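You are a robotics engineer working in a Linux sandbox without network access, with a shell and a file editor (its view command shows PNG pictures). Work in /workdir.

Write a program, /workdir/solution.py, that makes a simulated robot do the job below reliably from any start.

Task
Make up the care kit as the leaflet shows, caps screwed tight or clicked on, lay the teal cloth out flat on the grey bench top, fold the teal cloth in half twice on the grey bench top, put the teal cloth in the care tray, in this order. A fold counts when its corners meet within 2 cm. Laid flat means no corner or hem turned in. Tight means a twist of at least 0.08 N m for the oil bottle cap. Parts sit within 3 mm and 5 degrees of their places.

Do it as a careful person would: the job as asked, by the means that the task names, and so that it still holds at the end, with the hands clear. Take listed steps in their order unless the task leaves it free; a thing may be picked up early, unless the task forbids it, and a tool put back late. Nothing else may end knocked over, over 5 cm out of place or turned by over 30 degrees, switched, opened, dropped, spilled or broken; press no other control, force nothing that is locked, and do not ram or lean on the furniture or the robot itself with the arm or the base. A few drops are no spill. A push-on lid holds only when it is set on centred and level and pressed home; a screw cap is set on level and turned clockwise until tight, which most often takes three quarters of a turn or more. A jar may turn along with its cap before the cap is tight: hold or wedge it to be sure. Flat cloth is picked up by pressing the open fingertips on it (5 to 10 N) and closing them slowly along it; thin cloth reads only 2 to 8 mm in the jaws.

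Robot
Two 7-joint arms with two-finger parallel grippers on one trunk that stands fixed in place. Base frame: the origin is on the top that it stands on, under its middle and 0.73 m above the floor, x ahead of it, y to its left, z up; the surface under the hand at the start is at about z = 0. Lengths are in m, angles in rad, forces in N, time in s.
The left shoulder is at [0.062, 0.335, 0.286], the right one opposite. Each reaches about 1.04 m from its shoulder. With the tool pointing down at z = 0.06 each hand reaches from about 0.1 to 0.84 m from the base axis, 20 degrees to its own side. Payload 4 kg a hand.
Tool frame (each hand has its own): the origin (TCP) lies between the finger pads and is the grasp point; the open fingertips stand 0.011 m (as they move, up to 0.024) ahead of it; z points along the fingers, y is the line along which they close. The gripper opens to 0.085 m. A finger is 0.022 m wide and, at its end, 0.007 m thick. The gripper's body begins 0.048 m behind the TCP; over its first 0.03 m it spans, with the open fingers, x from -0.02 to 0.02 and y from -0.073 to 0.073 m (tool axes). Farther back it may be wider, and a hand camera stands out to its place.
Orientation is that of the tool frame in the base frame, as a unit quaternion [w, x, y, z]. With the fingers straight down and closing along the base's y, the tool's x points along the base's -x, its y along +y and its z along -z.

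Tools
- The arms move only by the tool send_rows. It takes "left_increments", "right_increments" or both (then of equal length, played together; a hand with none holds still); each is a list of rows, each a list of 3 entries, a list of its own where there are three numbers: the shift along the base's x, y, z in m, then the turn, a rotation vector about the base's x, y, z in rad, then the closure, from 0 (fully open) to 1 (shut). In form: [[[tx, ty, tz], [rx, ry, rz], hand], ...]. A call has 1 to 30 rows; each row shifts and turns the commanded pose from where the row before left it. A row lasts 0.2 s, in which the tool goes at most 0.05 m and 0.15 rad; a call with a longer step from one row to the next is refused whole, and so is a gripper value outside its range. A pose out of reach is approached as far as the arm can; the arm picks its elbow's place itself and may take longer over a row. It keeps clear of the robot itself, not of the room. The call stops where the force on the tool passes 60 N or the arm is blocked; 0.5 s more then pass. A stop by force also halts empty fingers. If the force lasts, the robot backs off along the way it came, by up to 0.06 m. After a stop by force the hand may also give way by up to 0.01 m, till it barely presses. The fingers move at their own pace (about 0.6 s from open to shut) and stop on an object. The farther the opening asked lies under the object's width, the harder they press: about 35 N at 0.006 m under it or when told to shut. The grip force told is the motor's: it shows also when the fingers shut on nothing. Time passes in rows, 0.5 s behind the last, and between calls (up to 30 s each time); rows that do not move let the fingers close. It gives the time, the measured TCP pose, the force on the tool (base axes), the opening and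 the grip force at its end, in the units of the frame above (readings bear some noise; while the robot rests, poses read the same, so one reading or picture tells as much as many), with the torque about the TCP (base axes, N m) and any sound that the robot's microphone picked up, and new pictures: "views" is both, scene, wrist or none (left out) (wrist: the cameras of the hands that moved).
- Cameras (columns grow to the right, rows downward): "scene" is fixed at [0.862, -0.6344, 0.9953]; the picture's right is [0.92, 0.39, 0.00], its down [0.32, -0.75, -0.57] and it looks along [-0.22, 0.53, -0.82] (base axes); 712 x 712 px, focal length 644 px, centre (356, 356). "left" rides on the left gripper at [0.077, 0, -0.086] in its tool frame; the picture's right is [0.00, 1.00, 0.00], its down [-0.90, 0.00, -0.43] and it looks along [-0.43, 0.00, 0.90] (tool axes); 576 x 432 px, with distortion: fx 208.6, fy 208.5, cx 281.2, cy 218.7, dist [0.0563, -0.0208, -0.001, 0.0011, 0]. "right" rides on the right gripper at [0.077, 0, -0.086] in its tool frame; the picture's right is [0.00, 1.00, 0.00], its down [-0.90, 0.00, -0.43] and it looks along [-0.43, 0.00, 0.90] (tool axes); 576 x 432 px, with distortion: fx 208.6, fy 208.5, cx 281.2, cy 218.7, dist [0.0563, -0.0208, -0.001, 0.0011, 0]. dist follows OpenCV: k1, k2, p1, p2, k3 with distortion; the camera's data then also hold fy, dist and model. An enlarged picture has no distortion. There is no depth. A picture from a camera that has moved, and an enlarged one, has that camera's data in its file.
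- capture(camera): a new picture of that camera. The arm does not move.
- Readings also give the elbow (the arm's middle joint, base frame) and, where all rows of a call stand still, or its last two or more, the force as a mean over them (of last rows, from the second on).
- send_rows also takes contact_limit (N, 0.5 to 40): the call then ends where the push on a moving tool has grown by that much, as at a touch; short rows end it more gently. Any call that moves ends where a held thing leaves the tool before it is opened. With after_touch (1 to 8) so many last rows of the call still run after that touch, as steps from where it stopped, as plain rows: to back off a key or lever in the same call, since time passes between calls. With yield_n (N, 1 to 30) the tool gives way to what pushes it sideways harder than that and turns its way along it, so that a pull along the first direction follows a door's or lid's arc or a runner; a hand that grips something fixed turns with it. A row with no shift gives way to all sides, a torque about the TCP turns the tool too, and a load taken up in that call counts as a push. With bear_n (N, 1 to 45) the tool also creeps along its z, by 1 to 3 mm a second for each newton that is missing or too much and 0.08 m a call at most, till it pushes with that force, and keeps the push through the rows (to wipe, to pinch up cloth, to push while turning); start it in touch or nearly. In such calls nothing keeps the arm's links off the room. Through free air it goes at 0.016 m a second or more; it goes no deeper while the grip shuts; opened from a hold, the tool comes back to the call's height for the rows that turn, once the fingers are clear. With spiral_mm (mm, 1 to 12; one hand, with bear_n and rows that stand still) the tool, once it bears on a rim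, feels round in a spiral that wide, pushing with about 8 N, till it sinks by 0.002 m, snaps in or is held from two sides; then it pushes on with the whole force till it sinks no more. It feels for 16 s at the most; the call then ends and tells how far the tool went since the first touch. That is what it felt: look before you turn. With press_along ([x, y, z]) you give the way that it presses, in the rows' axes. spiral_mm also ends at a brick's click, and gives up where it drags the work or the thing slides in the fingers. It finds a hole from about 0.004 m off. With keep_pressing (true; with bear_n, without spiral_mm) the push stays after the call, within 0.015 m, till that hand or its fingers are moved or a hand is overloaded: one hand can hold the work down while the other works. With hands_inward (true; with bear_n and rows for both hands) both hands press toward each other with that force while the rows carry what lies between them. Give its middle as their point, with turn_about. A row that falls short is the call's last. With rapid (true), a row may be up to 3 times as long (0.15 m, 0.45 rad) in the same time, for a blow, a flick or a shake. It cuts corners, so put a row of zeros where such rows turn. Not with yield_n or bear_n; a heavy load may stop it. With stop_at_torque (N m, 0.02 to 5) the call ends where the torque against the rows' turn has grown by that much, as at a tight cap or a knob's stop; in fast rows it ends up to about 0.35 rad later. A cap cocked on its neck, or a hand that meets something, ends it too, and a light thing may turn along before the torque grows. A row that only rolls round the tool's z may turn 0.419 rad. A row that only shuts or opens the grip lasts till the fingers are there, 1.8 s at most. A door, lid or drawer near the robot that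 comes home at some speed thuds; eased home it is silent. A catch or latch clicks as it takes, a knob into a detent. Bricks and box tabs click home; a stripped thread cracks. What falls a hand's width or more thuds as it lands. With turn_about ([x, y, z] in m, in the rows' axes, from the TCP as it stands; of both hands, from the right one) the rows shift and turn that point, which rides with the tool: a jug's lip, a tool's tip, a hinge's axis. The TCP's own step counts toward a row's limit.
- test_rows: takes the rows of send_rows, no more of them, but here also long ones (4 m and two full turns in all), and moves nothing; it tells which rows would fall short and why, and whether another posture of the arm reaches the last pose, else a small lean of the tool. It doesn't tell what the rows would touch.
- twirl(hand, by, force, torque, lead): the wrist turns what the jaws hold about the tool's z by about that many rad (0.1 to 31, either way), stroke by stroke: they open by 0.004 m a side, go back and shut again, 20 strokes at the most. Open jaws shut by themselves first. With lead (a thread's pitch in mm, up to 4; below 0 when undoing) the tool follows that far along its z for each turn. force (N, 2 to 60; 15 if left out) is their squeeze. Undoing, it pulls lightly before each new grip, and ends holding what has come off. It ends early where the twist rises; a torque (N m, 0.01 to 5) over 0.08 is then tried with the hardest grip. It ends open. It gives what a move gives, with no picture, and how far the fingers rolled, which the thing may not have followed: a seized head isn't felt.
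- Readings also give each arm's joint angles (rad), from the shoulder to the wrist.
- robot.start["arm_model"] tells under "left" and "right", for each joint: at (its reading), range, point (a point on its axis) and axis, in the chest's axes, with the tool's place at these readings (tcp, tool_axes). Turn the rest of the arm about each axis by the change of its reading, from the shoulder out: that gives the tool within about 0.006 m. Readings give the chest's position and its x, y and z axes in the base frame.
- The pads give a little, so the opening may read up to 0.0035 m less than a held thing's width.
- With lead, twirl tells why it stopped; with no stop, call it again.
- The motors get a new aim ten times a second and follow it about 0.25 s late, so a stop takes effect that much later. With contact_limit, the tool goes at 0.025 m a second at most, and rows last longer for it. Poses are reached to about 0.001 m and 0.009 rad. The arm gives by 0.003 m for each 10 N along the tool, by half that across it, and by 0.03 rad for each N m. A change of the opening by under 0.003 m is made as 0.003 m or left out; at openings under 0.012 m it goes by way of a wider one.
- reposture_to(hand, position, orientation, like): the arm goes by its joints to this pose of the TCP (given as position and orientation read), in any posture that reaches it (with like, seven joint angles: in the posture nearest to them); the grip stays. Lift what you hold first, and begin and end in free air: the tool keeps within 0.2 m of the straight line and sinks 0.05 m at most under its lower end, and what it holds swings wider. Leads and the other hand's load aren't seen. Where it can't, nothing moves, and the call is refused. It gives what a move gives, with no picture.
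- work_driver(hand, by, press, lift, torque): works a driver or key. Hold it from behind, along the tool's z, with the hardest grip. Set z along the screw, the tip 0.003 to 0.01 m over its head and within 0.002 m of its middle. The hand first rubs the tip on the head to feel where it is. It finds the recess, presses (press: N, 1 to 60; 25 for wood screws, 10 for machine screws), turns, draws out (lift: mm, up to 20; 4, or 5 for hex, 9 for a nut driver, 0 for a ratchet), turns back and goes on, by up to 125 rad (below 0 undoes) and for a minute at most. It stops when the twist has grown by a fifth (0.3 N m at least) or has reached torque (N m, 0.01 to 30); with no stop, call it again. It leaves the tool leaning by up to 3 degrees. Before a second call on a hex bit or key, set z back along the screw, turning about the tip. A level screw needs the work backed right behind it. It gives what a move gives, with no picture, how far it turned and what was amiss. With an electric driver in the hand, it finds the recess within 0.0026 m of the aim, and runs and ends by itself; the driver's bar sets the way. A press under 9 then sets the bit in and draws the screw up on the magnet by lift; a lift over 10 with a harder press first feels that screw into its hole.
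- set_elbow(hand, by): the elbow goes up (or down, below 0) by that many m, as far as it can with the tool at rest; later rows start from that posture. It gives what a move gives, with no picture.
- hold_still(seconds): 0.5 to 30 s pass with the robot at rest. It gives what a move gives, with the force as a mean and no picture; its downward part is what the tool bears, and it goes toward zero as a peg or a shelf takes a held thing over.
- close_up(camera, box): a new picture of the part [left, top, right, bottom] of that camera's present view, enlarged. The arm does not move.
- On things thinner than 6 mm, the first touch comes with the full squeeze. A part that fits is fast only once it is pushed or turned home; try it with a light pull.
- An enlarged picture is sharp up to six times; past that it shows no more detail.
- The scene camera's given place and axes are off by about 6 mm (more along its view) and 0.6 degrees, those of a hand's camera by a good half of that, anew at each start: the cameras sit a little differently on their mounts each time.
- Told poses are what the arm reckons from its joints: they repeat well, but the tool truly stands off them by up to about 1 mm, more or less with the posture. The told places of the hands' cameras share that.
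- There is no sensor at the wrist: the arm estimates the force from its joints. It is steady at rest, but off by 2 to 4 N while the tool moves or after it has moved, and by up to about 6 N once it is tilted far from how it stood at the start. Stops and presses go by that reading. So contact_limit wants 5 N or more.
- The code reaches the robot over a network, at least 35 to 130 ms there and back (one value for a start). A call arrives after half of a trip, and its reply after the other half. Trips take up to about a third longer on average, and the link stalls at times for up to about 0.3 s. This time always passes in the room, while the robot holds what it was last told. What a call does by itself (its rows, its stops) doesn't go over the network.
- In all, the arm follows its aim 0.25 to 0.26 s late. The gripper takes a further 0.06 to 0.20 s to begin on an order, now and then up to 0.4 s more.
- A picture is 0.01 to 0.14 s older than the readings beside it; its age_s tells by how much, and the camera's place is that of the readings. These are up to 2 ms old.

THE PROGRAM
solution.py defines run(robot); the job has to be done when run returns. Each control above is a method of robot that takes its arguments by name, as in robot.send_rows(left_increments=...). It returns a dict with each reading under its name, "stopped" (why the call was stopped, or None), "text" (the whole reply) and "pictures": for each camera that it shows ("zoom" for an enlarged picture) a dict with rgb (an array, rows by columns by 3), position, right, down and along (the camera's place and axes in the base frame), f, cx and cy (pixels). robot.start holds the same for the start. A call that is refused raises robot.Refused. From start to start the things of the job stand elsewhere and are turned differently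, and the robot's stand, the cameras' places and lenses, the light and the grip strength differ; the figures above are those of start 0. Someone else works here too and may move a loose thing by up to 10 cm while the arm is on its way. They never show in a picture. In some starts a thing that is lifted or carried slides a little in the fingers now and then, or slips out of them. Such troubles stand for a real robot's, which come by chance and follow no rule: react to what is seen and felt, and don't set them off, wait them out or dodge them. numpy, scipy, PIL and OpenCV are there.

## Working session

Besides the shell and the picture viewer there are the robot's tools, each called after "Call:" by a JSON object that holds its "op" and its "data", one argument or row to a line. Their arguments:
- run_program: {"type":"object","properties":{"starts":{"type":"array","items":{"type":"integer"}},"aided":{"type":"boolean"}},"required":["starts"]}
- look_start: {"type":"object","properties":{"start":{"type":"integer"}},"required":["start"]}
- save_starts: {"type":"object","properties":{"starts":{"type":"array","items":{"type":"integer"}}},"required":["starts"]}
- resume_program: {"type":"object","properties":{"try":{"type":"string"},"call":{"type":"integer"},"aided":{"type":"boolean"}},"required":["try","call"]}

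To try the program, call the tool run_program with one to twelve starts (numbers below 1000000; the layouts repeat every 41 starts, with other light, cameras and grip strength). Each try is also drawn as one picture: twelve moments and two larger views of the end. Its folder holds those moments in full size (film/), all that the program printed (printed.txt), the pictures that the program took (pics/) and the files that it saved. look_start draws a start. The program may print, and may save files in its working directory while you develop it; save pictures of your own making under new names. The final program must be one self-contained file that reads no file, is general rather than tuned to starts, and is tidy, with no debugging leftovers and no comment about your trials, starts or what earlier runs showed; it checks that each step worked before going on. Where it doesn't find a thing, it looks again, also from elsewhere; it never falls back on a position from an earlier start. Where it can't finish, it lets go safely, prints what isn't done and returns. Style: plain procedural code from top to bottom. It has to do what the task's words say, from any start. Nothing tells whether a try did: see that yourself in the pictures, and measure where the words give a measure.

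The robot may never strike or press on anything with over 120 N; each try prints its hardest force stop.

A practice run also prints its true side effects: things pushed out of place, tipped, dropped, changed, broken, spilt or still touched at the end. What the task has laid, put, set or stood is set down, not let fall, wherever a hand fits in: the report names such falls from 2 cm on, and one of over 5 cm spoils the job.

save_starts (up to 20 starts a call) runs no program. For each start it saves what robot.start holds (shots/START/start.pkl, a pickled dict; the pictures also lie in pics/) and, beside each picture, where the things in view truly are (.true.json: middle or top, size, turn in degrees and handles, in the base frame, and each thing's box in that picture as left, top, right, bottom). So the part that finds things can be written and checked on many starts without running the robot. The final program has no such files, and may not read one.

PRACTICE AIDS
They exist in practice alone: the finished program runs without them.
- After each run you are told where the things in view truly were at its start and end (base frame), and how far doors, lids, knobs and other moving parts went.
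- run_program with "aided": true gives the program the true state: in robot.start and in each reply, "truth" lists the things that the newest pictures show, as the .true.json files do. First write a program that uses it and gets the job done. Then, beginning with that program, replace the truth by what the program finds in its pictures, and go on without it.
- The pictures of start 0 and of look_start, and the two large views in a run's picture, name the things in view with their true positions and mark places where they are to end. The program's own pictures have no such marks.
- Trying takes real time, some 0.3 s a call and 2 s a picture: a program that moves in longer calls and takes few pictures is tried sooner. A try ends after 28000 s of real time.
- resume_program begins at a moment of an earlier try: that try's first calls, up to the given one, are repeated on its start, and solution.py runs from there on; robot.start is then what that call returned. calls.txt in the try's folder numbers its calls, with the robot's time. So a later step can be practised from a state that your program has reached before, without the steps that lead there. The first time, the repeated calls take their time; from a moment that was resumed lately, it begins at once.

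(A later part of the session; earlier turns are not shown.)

```bash
cd /workdir && cat src/a_core.py
```

```text
import itertools

import numpy as np
import cv2
from scipy import ndimage
from scipy.optimize import least_squares
from scipy.spatial.transform import Rotation

HANDS = ("left", "right")
EX, EY, EZ = np.eye(3)
OPEN = 0.085
SIDE_OF = {"left": 1, "right": -1}
S = {}


class Failed(Exception):
    """A step could not be done."""


# ---------------------------------------------------------------- geometry

def vec(*a):
    return np.array(a, float)


def norm(v):
    return float(np.linalg.norm(v))


def unit(v):
    return np.asarray(v, float) / max(norm(v), 1e-12)


def rot(v):
    return cv2.Rodrigues(np.array(v, float))[0]


def rotvec(R):
    return Rotation.from_matrix(R).as_rotvec()


def wrap(a):
    return (a + np.pi) % (2 * np.pi) - np.pi


def heading(a):
    return vec(np.cos(a), np.sin(a), 0)


def bearing(v):
    return float(np.arctan2(v[1], v[0]))


def at(p, z):
    return vec(p[0], p[1], z)


def frame(z, y):
    """Axes (as columns) with the given z and with y as near to the given one as can be."""
    z = unit(z)
    x = unit(np.cross(y, z))
    return np.column_stack([x, np.cross(z, x), z])


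def down(yaw, lean=0.0):
    """Tool pointing down, its camera looking along the heading yaw; lean swings the fingers that way."""
    return frame(-EZ * np.cos(lean) + heading(yaw) * np.sin(lean), heading(yaw + np.pi / 2))


def yaw_of(R):
    return bearing(R[:, 1]) - np.pi / 2


# ---------------------------------------------------------------- motion

def note(reply):
    """Keeps the readings of a reply, and what was heard."""
    S["heard"] += " ".join(line for line in reply.get("text", "").split("\n") if line.startswith("heard"))
    for h in HANDS:
        if h + "_position" in reply:
            w, x, y, z = reply[h + "_orientation"]
            S[h].update(p=vec(*reply[h + "_position"]), R=Rotation.from_quat([x, y, z, w]).as_matrix(),
                        gap=reply[h + "_finger_gap"], force=vec(*reply[h + "_contact_force"]),
                        q=vec(*reply[h + "_joint angles"]), squeeze=reply[h + "_grip_force"], elbow=vec(*reply[h + "_elbow"]))
    return reply


def resync(h):
    """Takes the measured pose as the commanded one."""
    S[h].update(aim=S[h]["p"].copy(), aim_R=S[h]["R"].copy())


def begin(robot):
    S.update(robot=robot, first=robot.start, left={}, right={}, scene={}, things={}, placed=[], held=None, heard="")
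    note(robot.start)
    for h in HANDS:
        S[h]["grip"] = closure(S[h]["gap"])
        resync(h)


def closure(gap):
    return float(np.clip(1 - gap / OPEN, 0, 1))


def reach_of_tips(gap):
    """How far the fingertips stand ahead of the TCP."""
    return 0.024 - 0.013 * (gap / OPEN) ** 2.6


def shoulder(h):
    return vec(0.06, 0.33 * SIDE_OF[h], 0.286)


def turn_between(h, p0, R0, roll, p1, R1):
    """Splits a turn into a swing of the tool's z and a roll round it that the last wrist joint allows."""
    axis = np.cross(R0[:, 2], R1[:, 2])
    swing = unit(axis) * np.arctan2(norm(axis), R0[:, 2] @ R1[:, 2])
    twist = float(rotvec((rot(swing) @ R0).T @ R1)[2])
    swept = wrap(bearing(p1 - 0.31 * R1[:, 2] - shoulder(h)) - bearing(p0 - 0.31 * R0[:, 2] - shoulder(h)))
    ends = [(roll + SIDE_OF[h] * (t + swept), t) for t in (twist, twist - 2 * np.pi, twist + 2 * np.pi)]
    end, twist = min(ends, key=lambda e: 20 * max(0, abs(e[0]) - 3.0) + abs(e[1]))
    return swing, twist, end


def roll_along(h, poses):
    """The largest angle of the last wrist joint, and all its turning, on a way through these poses."""
    p, R, roll = S[h]["aim"], S[h]["aim_R"], S[h]["q"][6]
    most, turns = 0.0, []
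    for p1, R1 in poses:
        _, twist, roll = turn_between(h, p, R, roll, p1, R1)
        p, R, most = p1, R1, max(most, abs(roll))
        turns.append(abs(twist))
    return most, turns


def arm_span(h, p, R):
    """From the shoulder to the wrist."""
    return norm(p - 0.31 * R[:, 2] - shoulder(h))


def leaned(h, p, R, axis=None, span=0.69):
    """The axes R, leaned no more than it takes to reach p with a bent elbow."""
    if axis is None:
        axis = unit(np.cross(p - shoulder(h), EZ))
    options = [rot(axis * a) @ R for a in sorted(np.radians(np.arange(-40, 41, 2)), key=abs)]
    return min(options, key=lambda option: max(arm_span(h, p, option), span))


def rows_for(legs, coarse=False):
    """Poses for legs such as {"left": (position, axes, gap), "speed": m a second}; None keeps what is.

    With "direct" a hand rolls the short way whatever its wrist's angle; with "ease" its fingers move by degrees.
    """
    hands = [h for h in HANDS if any(h in leg for leg in legs)]
    state = {h: [S[h]["aim"], S[h]["aim_R"], S[h]["grip"], S[h]["q"][6]] for h in hands}
    poses = {h: [] for h in hands}
    for leg in legs:
        parts, n = {}, leg.get("rows", 1)
        for h in hands:
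            p0, R0, g0, roll = state[h]
            p1, R1, gap = (tuple(leg.get(h, ())) + (None,) * 3)[:3]
            p1, R1 = (p0 if p1 is None else vec(*p1)), (R0 if R1 is None else R1)
            g1 = g0 if gap is None else closure(gap)
            swing, twist, roll = turn_between(h, p0, R0, 0.0 if leg.get("direct") else roll, p1, R1)
            n = max(n, norm(p1 - p0) / (0.2 * leg.get("speed", 0.24)), np.hypot(norm(swing), twist) / 0.147)
            parts[h], state[h] = (p0, p1, R0, swing, twist, g0, g1), [p1, R1, g1, roll]
        n = int(np.ceil(min(n / 6, 4) if coarse else n - 1e-6))
        for h, (p0, p1, R0, swing, twist, g0, g1) in parts.items():
            for t in np.arange(1, n + 1) / n:
                g = g0 + t * (g1 - g0) if leg.get("ease") else g1
                poses[h].append((p0 + t * (p1 - p0), rot(t * swing) @ R0 @ rot(EZ * t * twist), g))
    return poses


def increments(poses):
    rows = {}
    for h, path in poses.items():
        before = [(S[h]["aim"], S[h]["aim_R"], 0)] + path
        rows[h + "_increments"] = [[(p - p0).tolist(), rotvec(R @ R0.T).tolist(), float(np.clip(g, 0, 1))]
                                   for (p0, R0, _), (p, R, g) in zip(before, path)]
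    return rows


def reachable(*legs):
    try:
        text = S["robot"].test_rows(**increments(rows_for(legs, coarse=True)))["text"]
    except S["robot"].Refused as refusal:
        text = "fall short " + str(refusal)
    trace("test", text)
    return "fall short" not in text


def miss(h):
    """How far the hand is from its commanded pose, a turn counting as the way it makes 0.15 m off."""
    return max(norm(S[h]["p"] - S[h]["aim"]), 0.15 * norm(rotvec(S[h]["R"] @ S[h]["aim_R"].T)))


def move(*legs, **options):
    """Plays the legs one after the other; gives the last reply, with "done" if nothing stopped them."""
    poses = rows_for(legs)
    count = len(next(iter(poses.values())))
    for first in range(0, count, 30):
        part = {h: path[first:first + 30] for h, path in poses.items()}
        reply = note(S["robot"].send_rows(**increments(part), **options))
        for h, path in part.items():
            S[h].update(zip(("aim", "aim_R", "grip"), path[-1]))
        if not reply["stopped"] and "bear_n" not in options and max(map(miss, part)) > 0.003:
            reply = note(S["robot"].send_rows(**increments({h: path[-1:] for h, path in part.items()})))
        reply["done"] = not reply["stopped"] and ("bear_n" in options or max(map(miss, part)) < 0.014)
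        trace("move", reply, poses)
        for h in part:
            if reply["stopped"] or "bear_n" in options or (miss(h) > 0.002 and norm(S[h]["force"]) < 8):
                resync(h)
        if not reply["done"]:
            break
    return reply


def done(reply):
    return reply["done"]


def go(h, p=None, R=None, gap=None, speed=0.24, **options):
    return move({h: (p, R, gap), "speed": speed}, **options)


# ---------------------------------------------------------------- pictures

def view_of(camera, pic):
    """A picture with its camera's place, corrected by what is known of the mount."""
    v = dict(rgb=pic["rgb"], camera=camera, f=pic["f"], fy=pic.get("fy", pic["f"]), cx=pic["cx"], cy=pic["cy"],
             dist=pic.get("dist"), told_p=vec(*pic["position"]),
             told_R=Rotation.from_matrix(np.column_stack([pic["right"], pic["down"], pic["along"]])).as_matrix())
    if camera in HANDS:
        v.update(tcp=S[camera]["p"].copy(), tool=S[camera]["R"].copy(), gap=S[camera]["gap"])
    return mounted(v, S[camera].get("mount", np.zeros(6)))


def mounted(v, mount):
    return dict(v, p=v["told_p"] + v["told_R"] @ mount[:3], R=v["told_R"] @ rot(mount[3:]))


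def project(v, points):
    q = (np.asarray(points, float) - v["p"]) @ v["R"]
    z = np.maximum(q[..., 2], 1e-3)
    x, y = q[..., 0] / z, q[..., 1] / z
    if v["dist"] is not None:
        k1, k2, p1, p2, _ = v["dist"]
        r2 = np.minimum(x * x + y * y, 3.0)
        s = 1 + k1 * r2 + k2 * r2 * r2
        x, y = x * s + 2 * p1 * x * y + p2 * (r2 + 2 * x * x), y * s + p1 * (r2 + 2 * y * y) + 2 * p2 * x * y
    return np.stack([v["f"] * x + v["cx"] - 0.5, v["fy"] * y + v["cy"] - 0.5], -1)


def ray(v, pixel):
    return unit(v["R"] @ vec((pixel[0] + 0.5 - v["cx"]) / v["f"], (pixel[1] + 0.5 - v["cy"]) / v["fy"], 1))


def camera_now(camera):
    """The camera's whole view as it stands now, without a picture."""
    first = S["first"]
    v = view_of(camera, first["pictures"][camera])
    if camera in HANDS:
        w, x, y, z = first[camera + "_orientation"]
        turn = S[camera]["R"] @ Rotation.from_quat([x, y, z, w]).as_matrix().T
        v["told_p"] = S[camera]["p"] + turn @ (v["told_p"] - vec(*first[camera + "_position"]))
        v["told_R"] = turn @ v["told_R"]
    return mounted(v, np.zeros(6))


def snap(camera, centre, radius, height=None):
    """An enlarged picture of a ball round centre, or of a drum of that half height."""
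    v = camera_now(camera)
    if height is None:
        across = frame(centre - v["p"], v["R"][:, 1])
        rim = [centre + radius * across @ heading(a) for a in np.arange(12) * np.pi / 6]
    else:
        rim = [centre + radius * heading(a) + EZ * z for a in np.arange(12) * np.pi / 6 for z in (-height, height)]
    uv = project(v, rim)
    size = vec(v["rgb"].shape[1], v["rgb"].shape[0])
    low, high = np.clip(uv.min(0), 0, size), np.clip(uv.max(0), 0, size)
    half = np.minimum(np.maximum((high - low) / 2, size / 12), size / 2)
    middle = np.clip((low + high) / 2, half, size - half)
    box = [int(round(b)) for b in (*(middle - half), *(middle + half))]
    reply = note(S["robot"].close_up(camera=camera, box=box))
    v = view_of(camera, reply["pictures"]["zoom"])
    trace("snap", reply, v)
    return v


def hand_for_eye(h, eye, R):
    """Where the TCP has to be for the hand's camera to be at eye."""
    return vec(*eye) - R @ vec(0.077, 0, -0.086)


def plan_view(v, centre, half, z=0.0, pitch=0.001, image=None):
    """The picture redrawn on the level z: rows run along x, columns along y. Also gives what was in view."""
    n = int(round(2 * half / pitch))
    steps = (np.arange(n) + 0.5) * pitch - half
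    x, y = np.meshgrid(centre[0] + steps, centre[1] + steps, indexing="ij")
    uv = project(v, np.stack([x, y, np.full_like(x, z)], -1)).astype(np.float32)
    image = v["rgb"] if image is None else image
    seen = cv2.remap(np.ones(image.shape[:2], np.uint8), uv[..., 0], uv[..., 1], cv2.INTER_NEAREST) > 0
    return cv2.remap(image, uv[..., 0], uv[..., 1], cv2.INTER_LINEAR), seen
```

```bash
cd /workdir && cat src/c_cloth.py
```

```text
# ---------------------------------------------------------------- seeing the cloth

CLOTH = 0.293
EDGE = 0.739
BOTH_SIDES = dict(left=(0.065, 0.122), right=(0.065, -0.122))


def free_middle():
    """The middle of the bench between the leaflet, the front edge and the tray."""
    c, R = S["tray"]
    return vec(0.548, min(-0.03, (c + np.vstack(TRAY_PIECES) @ R.T)[:, 1].min() - 0.19), 0)


def outline(v, centre, z):
    """The cloth's outline, counterclockwise with a point every millimetre."""
    mask, _ = plan_view(v, centre, 0.45, z, image=tinted(v, "cloth"))
    mask = cv2.morphologyEx((mask > 0.5).astype(np.uint8), cv2.MORPH_CLOSE, np.ones((5, 5), np.uint8))
    contours, _ = cv2.findContours(mask, cv2.RETR_EXTERNAL, cv2.CHAIN_APPROX_NONE)
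    if not contours or max(map(cv2.contourArea, contours)) < 3000:
        return None
    P = (max(contours, key=cv2.contourArea)[:, 0, ::-1] + 0.5) * 0.001 - 0.45 + centre[:2]
    P = ndimage.gaussian_filter1d(P if spread(P) > 0 else P[::-1], 1.2, axis=0, mode="wrap")
    way = np.r_[0, np.cumsum(np.linalg.norm(np.roll(P, -1, 0) - P, axis=1))]
    steps = np.arange(0, way[-1], 0.001)
    S["dbg"] = v
    return np.column_stack([np.interp(steps, way[:-1], P[:, 0]), np.interp(steps, way[:-1], P[:, 1]), 0 * steps])


def spread(P):
    """The share of the open cloth's area that an outline encloses."""
    return float(np.sum(P[:, 0] * np.roll(P[:, 1], -1) - P[:, 1] * np.roll(P[:, 0], -1))) / 2 / CLOTH ** 2


def part_hands():
    """Takes each hand to its own side, one at a time; by the joints where the straight way is barred."""
    for h in ("right", "left", "right"):
        if not done(go(h, vec(0.45, 0.45 * SIDE_OF[h], 0.33), down(-np.pi))):
            by_joints(h)


def look_at_cloth(centre=None, z=0.003):
    """The outline from above; looks again from elsewhere while the cloth is not wholly in view."""
    centre = free_middle() if centre is None else centre
    for shift in (0.25, -0.15, 0.4, 0):
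        R = down(-np.pi, -0.11)
        p = hand_for_eye("left", vec(min(centre[0] + 0.025, 0.59), centre[1], 0.43), R)
        legs = ({h: (at(S[h]["p"], max(S[h]["p"][2], 0.2)), None, OPEN) for h in HANDS},
                {"left": (p, leaned("left", p, R, span=0.7)), "right": (vec(0.42, -0.45, 0.28), down(-np.pi))})
        if not done(move(*legs)):
            part_hands()
            move(legs[1])
        v = snap("left", centre, 0.29, 0.0)
        P = outline(v, centre, z)
        if P is not None and in_picture(v, project(v, P), 6).all():
            return P
        centre = free_middle() + shift * EY if P is None else P.mean(0)
    raise Failed("the cloth was not found")


def turning(P, reach):
    before, after = P - np.roll(P, reach, 0), np.roll(P, -reach, 0) - P
    return np.arctan2(np.cross(before, after)[:, 2], (before * after).sum(1))


def vertices(P):
    turn = turning(P, 10) + turning(P, 22)
    return np.flatnonzero((turn == ndimage.maximum_filter1d(turn, 31, mode="wrap")) & (turn > 1.1))


def inward(P, i):
    return unit(unit(P[i - 40] - P[i]) + unit(P[(i + 40) % len(P)] - P[i]))


def four_sides(P):
    """Fits four straight sides to an outline. Gives their corners, counterclockwise, and how far it strays from them."""
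    u = heading(np.radians(cv2.minAreaRect((P[:, :2] * 1000).astype(np.float32))[2]))
    w = np.cross(EZ, u)
    ends = [int(np.argmax(P @ d)) for d in (u + w, w - u, -u - w, u - w)]
    normals, offsets = [], []
    for i, j in zip(ends, ends[1:] + ends[:1]):
        side = P[(i + np.arange((j - i) % len(P) + 2)) % len(P), :2]
        dx, dy, x, y = cv2.fitLine((1000 * side).astype(np.float32), cv2.DIST_L1, 0, 0.01, 0.01)[:, 0]
        normal = vec(dy, -dx) * np.sign(vec(dx, dy) @ (side[-1] - side[0]))
        normals.append(normal)
        offsets.append(normal @ vec(x, y) / 1000)
    normals, offsets = np.array(normals), np.array(offsets)
    K = np.array([at(np.linalg.lstsq(normals[[k - 1, k]], offsets[[k - 1, k]], rcond=None)[0], 0) for k in range(4)])
    return K, float(abs((P[:, :2] @ normals.T - offsets).max(1)).max())


def sides_of(K):
    return np.linalg.norm(np.roll(K, -1, 0) - K, axis=1)


def lies_flat(P, slack):
    """Whether the outline has the open cloth's sides and corners, but for so much."""
    K, stray = four_sides(P)
    cut = np.linalg.norm(P[:, None] - K, axis=2).min(0)
    trace("FLAT", slack, spread(P), sides_of(K), cut, stray)
    return sides_of(K).min() > CLOTH - 0.004 - slack and cut.max() < 0.75 * slack and stray < 0.005 + 0.5 * slack


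def lies_folded(P, length, width):
    """Whether the outline is a clean oblong of this size: a layer that lies askew would stick out of it."""
    K, stray = four_sides(P)
    over = np.sort(sides_of(K)) - (width, width, length, length)
    trace("FOLDED", spread(P), over, stray, np.linalg.norm(P[:, None] - K, axis=2).min(0))
    return -0.014 < over.min() and over.max() < 0.013 and stray < 0.009


def hems(P, trailing):
    """Scored pairs of the outline's vertices, the likeliest ends of a hem first: sharp, square, a hem apart and trailing."""
    found, corners = [], vertices(P)
    sharp, skew = np.minimum(turning(P, 8), 1.4), abs(turning(P, 20) - 1.5)
    behind = ((P @ trailing).max() - P @ trailing) / np.ptp(P @ trailing)
    for i, j in itertools.permutations(corners, 2):
        run = (i + np.arange((j - i) % len(P) + 1)) % len(P)
        if 0.13 < norm(P[j] - P[i]) < CLOTH + 0.015 and len(run) < 420:
            bulge = np.ptp(P[run] @ np.cross(EZ, unit(P[j] - P[i])))
            passed = sum(max(0, sharp[k] - 0.8) for k in corners if k in run[1:-1])
            score = 1.9 * sharp[[i, j]].min() - 0.8 * skew[[i, j]].sum() - 1.4 * behind[[i, j]].min() - 17 * bulge
            found.append((score - 0.01 * abs(len(run) - 1000 * CLOTH) - 0.4 * passed, i, j))
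    return [hem for hem in sorted(found, reverse=True) if hem[0] > -1.5]


def well_on(P, p, step, closing, bite):
    """Steps on from p till both fingertips stand on the cloth; gives that place and the line to close along."""
    contour = (1000 * P[:, :2]).astype(np.float32)

    def depth(q):
        fingers = [1000 * (q + side * closing * (bite / 2 + 0.0035))[:2] for side in (-1, 1)]
        return min(7, *(cv2.pointPolygonTest(contour, tuple(finger), True) for finger in fingers))
    return max((p + t * step for t in np.arange(0, 0.055, 0.001)), key=depth), closing


# ---------------------------------------------------------------- handling the cloth

def tips(h):
    return S[h]["p"] + reach_of_tips(S[h]["gap"]) * S[h]["R"][:, 2]


def holds(h):
    return 0.0006 < S[h]["gap"] < 0.02


def yaw_range(h, p):
    """The yaws that the last wrist joint allows at p, with some room."""
    middle = bearing(p - shoulder(h)) - np.pi * SIDE_OF[h]
    return middle - 2.72, middle + 2.72


def tips_at(h, p, yaw, gap=0.0, lean=0 * EZ, level=True):
    """The pose with the fingertips at p, leaned as asked and as the reach needs; level keeps the fingers at one height."""
    R = rot(lean) @ down(np.clip(yaw, *yaw_range(h, p)))
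    R = leaned(h, p + 0.02 * EZ, R, R[:, 1] if level else None, 0.675)
    return p + EZ * 0.011 * abs(R[2, 0]) - reach_of_tips(gap) * R[:, 2], R, gap


def easy_yaw(h, p, closing, turn=0.0, later=None, outward=0 * EZ):
    """Of the two yaws that close the fingers along a line, the one that suits the wrist now and after a turn."""
    def cost(yaw):
        over = [abs(a - np.clip(a, *yaw_range(h, q))) for a, q in ((yaw, p), (yaw + turn, p if later is None else later))]
        return 2 * over[0] + over[1] + heading(yaw) @ outward
    return min(bearing(closing) + np.pi * np.arange(-3.5, 4), key=cost)


def making_way(h, out, yaw, splay=0.0):
    """A lean round the closing line that splays a hand from its fellow, and takes the nearer one out of the other arm's way."""
    across = heading(yaw + np.pi / 2)
    return across * ((np.cross(EZ, out) * splay - 0.3 * SIDE_OF[h] * EX * min(out[0], 0) ** 2) @ across)


def fits(poses):
    """Whether hands in these poses are over the bench, in reach and clear of the things and of each other."""
    points = [p + 0.005 * EZ + hand_points(gap) @ R.T for p, R, gap in poses.values()]
    if len(points) == 2 and np.linalg.norm(points[0][:, None] - points[1], axis=2).min() < 0.02:
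        return False
    if max(hand[:12, 0].max() for hand in points) > EDGE:
        return False
    return room(np.vstack(points), ["bench"]) > 0.006 and all(arm_span(h, p, R) < 0.695 for h, (p, R, _) in poses.items())


def arms_apart(poses):
    """How far, seen from above, either wrist keeps from the other arm."""
    wrists = {h: p - 0.31 * R[:, 2] for h, (p, R, _) in poses.items()}
    return min(np.linalg.norm((np.linspace(shoulder(h), wrists[h], 40) - wrists[other])[:, :2], axis=1).min()
               for h, other in (HANDS, HANDS[::-1]))


def lean_of(poses):
    return max(np.arccos(-R[2, 2]) for _, R, _ in poses.values())


def handy(poses):
    """Whether both hands can work the cloth in these poses: about upright, and with their arms apart."""
    return lean_of(poses) < 0.45 and arms_apart(poses) > 0.095 and fits(poses)


def way_onto(poses):
    """Legs that turn the hands while they are high and well apart, and then set them down."""
    return [{h: (p + vec(0, 0.08 * SIDE_OF[h], 0.17), R, gap) for h, (p, R, gap) in poses.items()},
            {h: (p + 0.07 * EZ, R, gap) for h, (p, R, gap) in poses.items()}, poses]


def raise_elbow():
    """Keeps the left upper arm above the leaflet."""
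    note(S["robot"].set_elbow(hand="left", by=0.15))


def lift_off(hands):
    move({h: (S[h]["p"] + 0.08 * EZ,) for h in hands}, {h: (S[h]["p"] + vec(0, 0.05 * SIDE_OF[h], 0.19),) for h in hands})


def unpinch(slides, gap):
    """Opens the fingers while they press and slide, so that they smooth the pleats out, and lifts off."""
    move({**{h: () for h in slides}, "rows": 2},
         {**{h: (S[h]["p"] + slide, None, gap) for h, slide in slides.items()}, "rows": round(gap / 0.008), "ease": True},
         {"rows": 1}, bear_n=5)
    lift_off(slides)


def pinch(poses, slides, force=7):
    """Presses the open fingers on the cloth, shuts them slowly as the hands slide, and lets go unless each then holds."""
    if not done(move(*way_onto(poses))):
        return False
    bite = max(gap for _, _, gap in poses.values())
    steps = [{h: (p + slides[h] * (1 - gap / bite), None, gap) for h, (p, _, _) in poses.items()}
             for gap in (*np.linspace(bite, 0.015, round(bite / 0.006 - 1.5)), 0)]
    move({"rows": 3}, *steps, {"rows": 2}, bear_n=force)
    pressed = {h: (S[h]["p"] + 0.002 * EZ,) for h in poses}
    move({h: (S[h]["p"] + 0.014 * EZ,) for h in poses}, {"rows": 1})
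    trace("GAPS", [S[h]["gap"] for h in poses], [S[h]["force"] for h in poses], bite, force)
    if all(map(holds, poses)):
        return True
    move(pressed)
    unpinch({h: -slide for h, slide in slides.items()}, bite)
    return False


def laying(way, end, length, run_up=0.056):
    """A way to lay so much hanging cloth down, and the pinches' path for it as points and speeds."""
    steps = ((length + run_up, length + 0.026, 0.12), (length - 0.03 + run_up / 2, length - 0.029, 0.24),
             (0.045 + run_up / 7, 0.042, 0.18), (0.013, 0.012, 0.14) if length < 0.2 else (-0.002, 0.026, 0.14), (0, 0, 0.05))
    return way, [(end - back * way + z * EZ, speed) for back, z, speed in steps]


def scraping(y):
    """As laying, but the trailing hem is drawn over the bench's front edge, which turns its curled corners out."""
    steps = ((-0.089, 0.29, 0.15), (0.026, 0.29, 0.12), (0.026, 0.205, 0.12), (-0.119, 0.186, 0.2), (-0.184, 0.123, 0.2),
             (-0.219, 0.045, 0.2), (-0.326, 0.03, 0.14), (-0.324, 0.004, 0.05))
    return -EX, [(vec(EDGE + x, y, z), speed) for x, z, speed in steps]


def grip_pose(stroke, h, p, turn=0.0, gap=0.0, level=True):
    yaw = stroke["yaws"][h] + turn
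    lean = making_way(h, SIDE_OF[h] * heading(stroke["line"] + turn), yaw, stroke["splay"])
    return tips_at(h, p, yaw, gap, lean + stroke["tilt"] * np.cross(EZ, rot(EZ * turn) @ stroke["closings"][h]), level)


def abreast(stroke, middle, share=1.0, speed=0.18):
    """A leg that brings the two pinches either side of middle, with a share of the stroke's turn made."""
    turn, level = share * stroke["turn"], share == 0 or middle[2] < 0.04 and stroke["presses"]
    half = heading(stroke["line"] + turn) * stroke["span"] / 2
    return {"speed": speed, **{h: grip_pose(stroke, h, middle + side * half, turn, 0.0, level) for h, side in SIDE_OF.items()}}


def plan_stroke(holds_on, goals, bite, z=0.003, sided=False, presses=False, tilt=0.0):
    """Plans to pinch the cloth with both hands and lay it down elsewhere, the pinched edge leading.

    holds_on: choices of two grips, each a point and the line to close along, and of the side that is to lead.
    goals: choices of the way to lay it, with the path. sided: the inner fingers stay put as the outer ones close.
    presses: the fingers are to press as they open again. tilt: the outer fingers stand lower, beside the cloth.
    """
    strokes = []
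    for (grips, outer), order, (way, path) in itertools.product(holds_on, (1, -1), goals):
        ends, closings = zip(*grips[::order])
        line, span = np.pi / 2 + wrap(bearing(ends[0] - ends[1]) - np.pi / 2), norm(ends[0] - ends[1])
        outer = heading(line + np.pi / 2) * np.sign(outer @ heading(line + np.pi / 2))
        turn = wrap(bearing(way) - bearing(outer))
        if max(abs(line - np.pi / 2), abs(line + turn - np.pi / 2)) > 2.05:
            continue
        stroke = dict(line=line, turn=turn, way=way, path=path, bite=bite, presses=presses, tilt=tilt,
                      splay=0.09 * (span < 0.17), closings={}, yaws={}, poses={})
        for h, p, closing in zip(HANDS, ends, closings):
            out = SIDE_OF[h] * heading(line)
            later = path[-1][0] + rot(EZ * turn) @ out * span / 2
            stroke["closings"][h] = -closing if closing @ out < -0.3 else closing
            stroke["yaws"][h] = easy_yaw(h, p, closing, turn, later, out * (4 if stroke["splay"] else 0.1))
            stroke["poses"][h] = grip_pose(stroke, h, p + z * EZ, gap=bite)
        gathered = sum(abs(closing @ heading(line)) for closing in closings) * bite / 2
        share = sided * min(1, max(span - 0.156, 0.002) / (gathered + 1e-6))
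        stroke["slides"] = {h: -share * closing * bite / 2 for h, closing in stroke["closings"].items()}
        stroke.update(start=(sum(ends) + sum(stroke["slides"].values())) / 2, gathered=gathered,
                      span=max(span - gathered, min(span, 0.157)) - 0.004)
        if handy(stroke["poses"]):
            lean, apart = lean_of(stroke["poses"]), arms_apart(stroke["poses"])
            strokes.append((abs(turn) + 3 * lean + 0.5 * abs(line + turn - np.pi / 2) + 20 * max(0, 0.15 - apart), stroke))
    for cost, stroke in sorted(strokes, key=lambda s: s[0]):
        marks = [abreast(stroke, at(p, max(p[2], 0.055))) for p, _ in (stroke["path"][1], stroke["path"][-1])]
        if reachable(*way_onto(stroke["poses"]), abreast(stroke, at(stroke["start"], 0.15), 0), *marks):
            trace("STROKE", cost, np.degrees([stroke["line"], stroke["turn"], *stroke["yaws"].values()]).round(), stroke["span"], stroke["way"], len(stroke["path"]))
            return stroke
    if strokes:
        trace("NOSTROKE", len(strokes))
    return None


def pull_taut(stroke, limit):
    """Draws the hands slowly apart, up to a span or till the cloth is taut, and leaves it just so."""
    for _ in range(4):
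        span = norm(tips("left") - tips("right"))
        if span > limit - 0.004 or not all(map(holds, HANDS)):
            break
        before = S["right"]["force"][1] - S["left"]["force"][1]
        rows = int((limit - span) / 0.004) + 1
        move({**{h: (S[h]["p"] + side * EY * (limit - span) / 2,) for h, side in SIDE_OF.items()}, "rows": rows}, contact_limit=3.5)
        if S["right"]["force"][1] - S["left"]["force"][1] > max(before + 2, 3):
            span = norm(tips("left") - tips("right")) - 0.008
            break
    trace("SPAN", stroke["span"], limit, span, S["left"]["force"], S["right"]["force"])
    stroke["span"] = span


def put_down(stroke, back):
    """Ends a stroke that went wrong, where it began or where it was to end, with both hands empty."""
    trace("PUTDOWN", back)
    raise_elbow()
    middle = (tips("left") + tips("right")) / 2
    if back or middle[2] < 0.17 and norm((middle - stroke["start"])[:2]) < 0.015:
        legs = [abreast(stroke, at(stroke["start"], z), 0) for z in (max(middle[2], 0.15 * back), 0.012)]
    else:
        legs = [abreast(stroke, stroke["path"][-1][0] + 0.012 * EZ)]
    any(done(move(*legs)) for _ in range(3))
    move({h: (None, None, stroke["bite"]) for h in HANDS})
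    lift_off(HANDS)


def lift_and_lay(stroke, limit=0.0, over=0.0):
    """Lifts what is pinched, widens it up to a limit and lays it along the stroke's path; tells whether that went through."""
    start, (first, speed), (end, _) = stroke["start"], stroke["path"][0], stroke["path"][-1]
    midway = at(end + 0.55 * (first - end), first[2] + over)
    legs = [abreast(stroke, at(start, z), 0, 0.15) for z in (0.03, min(midway[2], 0.15))]
    legs += [abreast(stroke, at(start + t * (midway - start), midway[2]), t) for t in (0.33, 0.67, 1)]
    if done(move(*legs)) and all(map(holds, HANDS)):
        if limit > stroke["span"]:
            pull_taut(stroke, limit)
        if done(move(abreast(stroke, first, 1, speed), {"rows": 3})) and all(map(holds, HANDS)):
            trace("stage", "hang", at(first, first[2] / 2), first[2] / 2 + 0.1)
            if done(move(*[abreast(stroke, p, 1, speed) for p, speed in stroke["path"][1:]])):
                S["trailing"] = -stroke["way"]
                trace("stage", "laid", end - 0.08 * stroke["way"], 0.2)
                return True
    put_down(stroke, over > 0)
    return False


# ---------------------------------------------------------------- opening, folding and stowing the cloth

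def brush_out(P):
    """Brushes each corner that is turned in outward, with shut fingers just above the cloth; gives the outline then."""
    K = four_sides(P)[0]
    cuts = np.linalg.norm(P[:, None] - K, axis=2).min(0)
    for corner, cut in zip(K[cuts > 0.01], cuts[cuts > 0.01]):
        out = unit(corner - K.mean(0))
        for h in HANDS:
            yaw = easy_yaw(h, corner, out)
            first, last = ({h: tips_at(h, corner + way * out + 0.0035 * EZ, yaw)} for way in (-2 * cut - 0.022, 0.004))
            if all(fits(poses) and lean_of(poses) < 0.3 for poses in (first, last)):
                trace("BRUSH", h, corner, cut)
                go(*(("left", vec(0.45, 0.4, 0.33)) if h == "right" else ("right", vec(0.42, -0.45, 0.28))))
                move(*way_onto(first), {**last, "speed": 0.05})
                lift_off([h])
                break
    if cuts.max() > 0.01:
        P = look_at_cloth()
        show(P, [], "brushed")
    return P


def smooth_out(P):
    """Strokes two corners at a time flat and draws them apart, as long as a side or a diagonal is short."""
    tried = []
    for _ in range(7):
        if P[:, 0].min() < 0.368 and slide(corners_from(P, EX)[1], free_middle() + EX * CLOTH / 2, BOTH_SIDES, 0.0):
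            P = look_at_cloth()
            show(P, [], "centred")
        K = four_sides(P)[0]
        C, ins = P[np.linalg.norm(P[:, None] - K, axis=2).argmin(0)], np.array([unit(K.mean(0) - corner) for corner in K])
        if not lies_flat(P, 0.036) or np.linalg.norm(C - K, axis=1).max() > 0.012:
            break
        pulls = [(CLOTH - norm(C[k] - C[k - 1]), k, k - 1) for k in range(4)]
        pulls += [((norm(K[k + 1] - K[k - 1]) - norm(K[k] - K[k + 2])) / 2, k, k + 2) for k in (0, 1)]
        for short, i, j in sorted(pulls, reverse=True):
            mark = np.r_[K[i] + K[j], abs(K[i] - K[j]), 0.3 * np.sign(np.prod((K[i] - K[j])[:2])) * (j - i == 2)]
            if short < 0.006:
                return P
            if sum(norm(mark - other) < 0.1 for other in tried) > (short > 0.012):
                continue
            tried.append(mark)
            legs, outs = stroking(C[[i, j]], ins[[i, j]])
            trace("SMOOTH", short, i, j, bool(legs))
            if legs and done(move(*legs)):
                pull = min(short, 0.03) / 2 + 0.003 * (j - i != 2)
                move({"rows": 3}, {**{h: (S[h]["p"] + out * pull,) for h, out in outs.items()}, "speed": 0.025}, bear_n=5)
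                lift_off(HANDS)
                P = look_at_cloth()
                show(P, [], "smoothed")
                break
        else:
            break
    return P


def stroking(corners, ins):
    """Legs that stroke shut fingers out to two corners, just above the cloth, and for each hand the way out from the other."""
    leftward = vec(-0.3 * np.sign(corners[:, 1].sum()), 1, 0)
    for order in sorted(([0, 1], [1, 0]), key=lambda order: -corners[order[0]] @ leftward):
        outs = {h: side * unit(np.subtract(*corners[order])) for h, side in SIDE_OF.items()}
        yaws = {h: easy_yaw(h, p, outs[h]) for h, p in zip(HANDS, corners[order])}
        first, last = ({h: tips_at(h, p + 0.004 * EZ, yaws[h], 0.0, making_way(h, outs[h], yaws[h]))
                        for h, p in zip(HANDS, (corners + inset * ins)[order])} for inset in (0.036, 0.014))
        legs = [*way_onto(first), {**last, "speed": 0.05}]
        if outs["left"][1] > -0.45 and handy(last) and reachable(*legs):
            return legs, outs
    return None, None


def by_one_hand(P, attempt):
    """Hangs the cloth from one of the points that stick out farthest, and draws it out on the free bench."""
    points = sorted(vertices(P), key=lambda k: -norm(P[k] - P.mean(0)) + 0.3 * P[k, 1] + 0.03 * np.sin(attempt * k))
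    for k, h in itertools.product([*points, *range(0, len(P), 50)], HANDS[::-1]):
        p, closing = well_on(P, P[k], inward(P, k), inward(P, k), 0.052)
        poses = {h: tips_at(h, at(p, 0.003 + 0.008 * in_compartment(p)), easy_yaw(h, p, closing), 0.052)}
        if fits(poses):
            break
    else:
        raise Failed("there is no way to take the cloth")
    show(P, [p], "one")
    if h == "right":
        go("left", vec(0.4, 0.55, 0.33))
    if pinch(poses, {h: 0 * EZ}):
        middle, yaw = free_middle() - 0.02 * EX, yaw_of(S[h]["R"])
        yaw = easy_yaw(h, p, S[h]["R"][:, 1], outward=-9 * heading(yaw))
        first, last = (0.17, -0.24) if h == "right" else (-0.2, 0.12)
        move({h: (at(S[h]["p"], 0.25),), "speed": 0.18},
             {h: tips_at(h, middle + vec(0, first, 0.38), yaw, level=False), "speed": 0.18},
             {h: tips_at(h, middle + vec(0, last, 0.015), yaw, level=False), "speed": 0.18})
        go(h, gap=0.04)
        lift_off([h])
        S["trailing"] = -SIDE_OF[h] * EY


def by_the_ends(P, bite):
    """Grips on the far ends of a heap. One keeps well beside the corner there, so that the two flaps hang unequal."""
    few = np.arange(0, len(P), 4)
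    far = np.linalg.norm(P[few, None] - P[few], axis=2)
    i, j = sorted(few[list(np.unravel_index(np.argmax(far), far.shape))], key=lambda k: P[k] @ S["trailing"])
    tip = np.argmax(turning(P, 8) * (np.linalg.norm(P - P[j], axis=1) < 0.08))
    beside = np.argmax(np.linalg.norm(P - P[i], axis=1) * (np.linalg.norm(P - P[tip], axis=1) > 0.07))
    head = well_on(P, P[i], inward(P, i), -inward(P, i), bite)
    goals = [laying(way, free_middle() + 0.098 * way + vec(0, -0.04, 0.004), 0.262, 0.046) for way in (EX, -EX)]
    for k in (beside, j) if turning(P, 8)[tip] > 0.95 else (j,):
        along = unit(P[(k + 20) % len(P)] - P[k - 20])
        into = np.cross(EZ, along)
        for closing in (along, -into) if turning(P, 20)[k] < 0.8 else (-into, along):
            grips = [head, well_on(P, P[k] + 0.015 * into, into, closing, bite)]
            yield [(grips, side * np.cross(P[k] - P[i], EZ)) for side in (1, -1)], goals


def by_a_hem(P, bite, skip):
    """Grips on the ends of the likeliest hems, best closing along the hem and laid over the bench's edge."""
    middle, found, options = free_middle(), hems(P, S["trailing"])[:4], []
    goals = (scraping(middle[1]), 0), (laying(EX, middle + vec(0.133, 0, 0.004), 0.262), 0.4 if spread(P) > 0.7 else 0.1)
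    for rank, (score, i, j) in enumerate(found):
        u = unit(P[j] - P[i])
        w = np.cross(EZ, u)
        ends = [((well_on(P, P[k] + 0.015 * w, d, -d, bite), 0), (well_on(P, P[k] + 0.015 * d, w, -w, bite), 0.25))
                for k, d in ((i, u), (j, -u))]
        for choice in itertools.product(*ends, goals):
            (a, b, goal), costs = zip(*choice)
            options.append((sum(costs) - score + 9 * (rank < skip % len(found)), [([a, b], -w)], [goal]))
    return [option[1:] for option in sorted(options, key=lambda option: option[0])]


def open_cloth():
    """Lifts and lays the cloth by its likeliest hem till it lies flat; gives its outline then."""
    heaped, best, stale, misses = True, 0.0, 0, 0
    for attempt in range(40):
        P = look_at_cloth()
        if lies_flat(P, 0.036):
            show(P, [], "near")
            P = smooth_out(brush_out(P))
            if lies_flat(P, 0.009 + 0.0005 * max(0, attempt - 20)):
                return P
        area = spread(P)
        if not misses:
            best, stale = (area, 0) if area > best + 0.06 else (best, stale + 1)
        heaped = heaped and area < 0.45 or area < 0.25
        bite = 0.052 if heaped else 0.04 + 0.006 * min(misses, 2)
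        choices = by_the_ends(P, bite) if heaped else by_a_hem(P, bite, misses // 2)
        strokes = (plan_stroke(*choice, bite, sided=True, presses=True) for choice in choices)
        stuck = stale > (1 + 2 * (best > 0.7) if area < 0.68 else 5) or misses > 3
        stroke = None if stuck else next(filter(None, strokes), None)
        if not stroke:
            by_one_hand(P, attempt)
            heaped, best, stale, misses = True, 0.0, 0, 0
            continue
        show(P, [p for p, _, _ in stroke["poses"].values()], "ends" if heaped else "hem" if stroke["way"][0] > 0 else "scr")
        if not pinch(stroke["poses"], stroke["slides"]):
            misses += 1
            continue
        limit = CLOTH - 0.03 - 1.75 * stroke["gathered"] if area > 0.7 else 0.3
        stroke["span"] = max(min(0.155, stroke["span"]), min(stroke["span"], limit))
        if lift_and_lay(stroke, limit):
            unpinch({h: rot(EZ * stroke["turn"]) @ d * (bite / 2 + 0.006) for h, d in stroke["closings"].items()}, bite)
        heaped, misses = False, 0
    raise Failed("the cloth would not lie flat")
```

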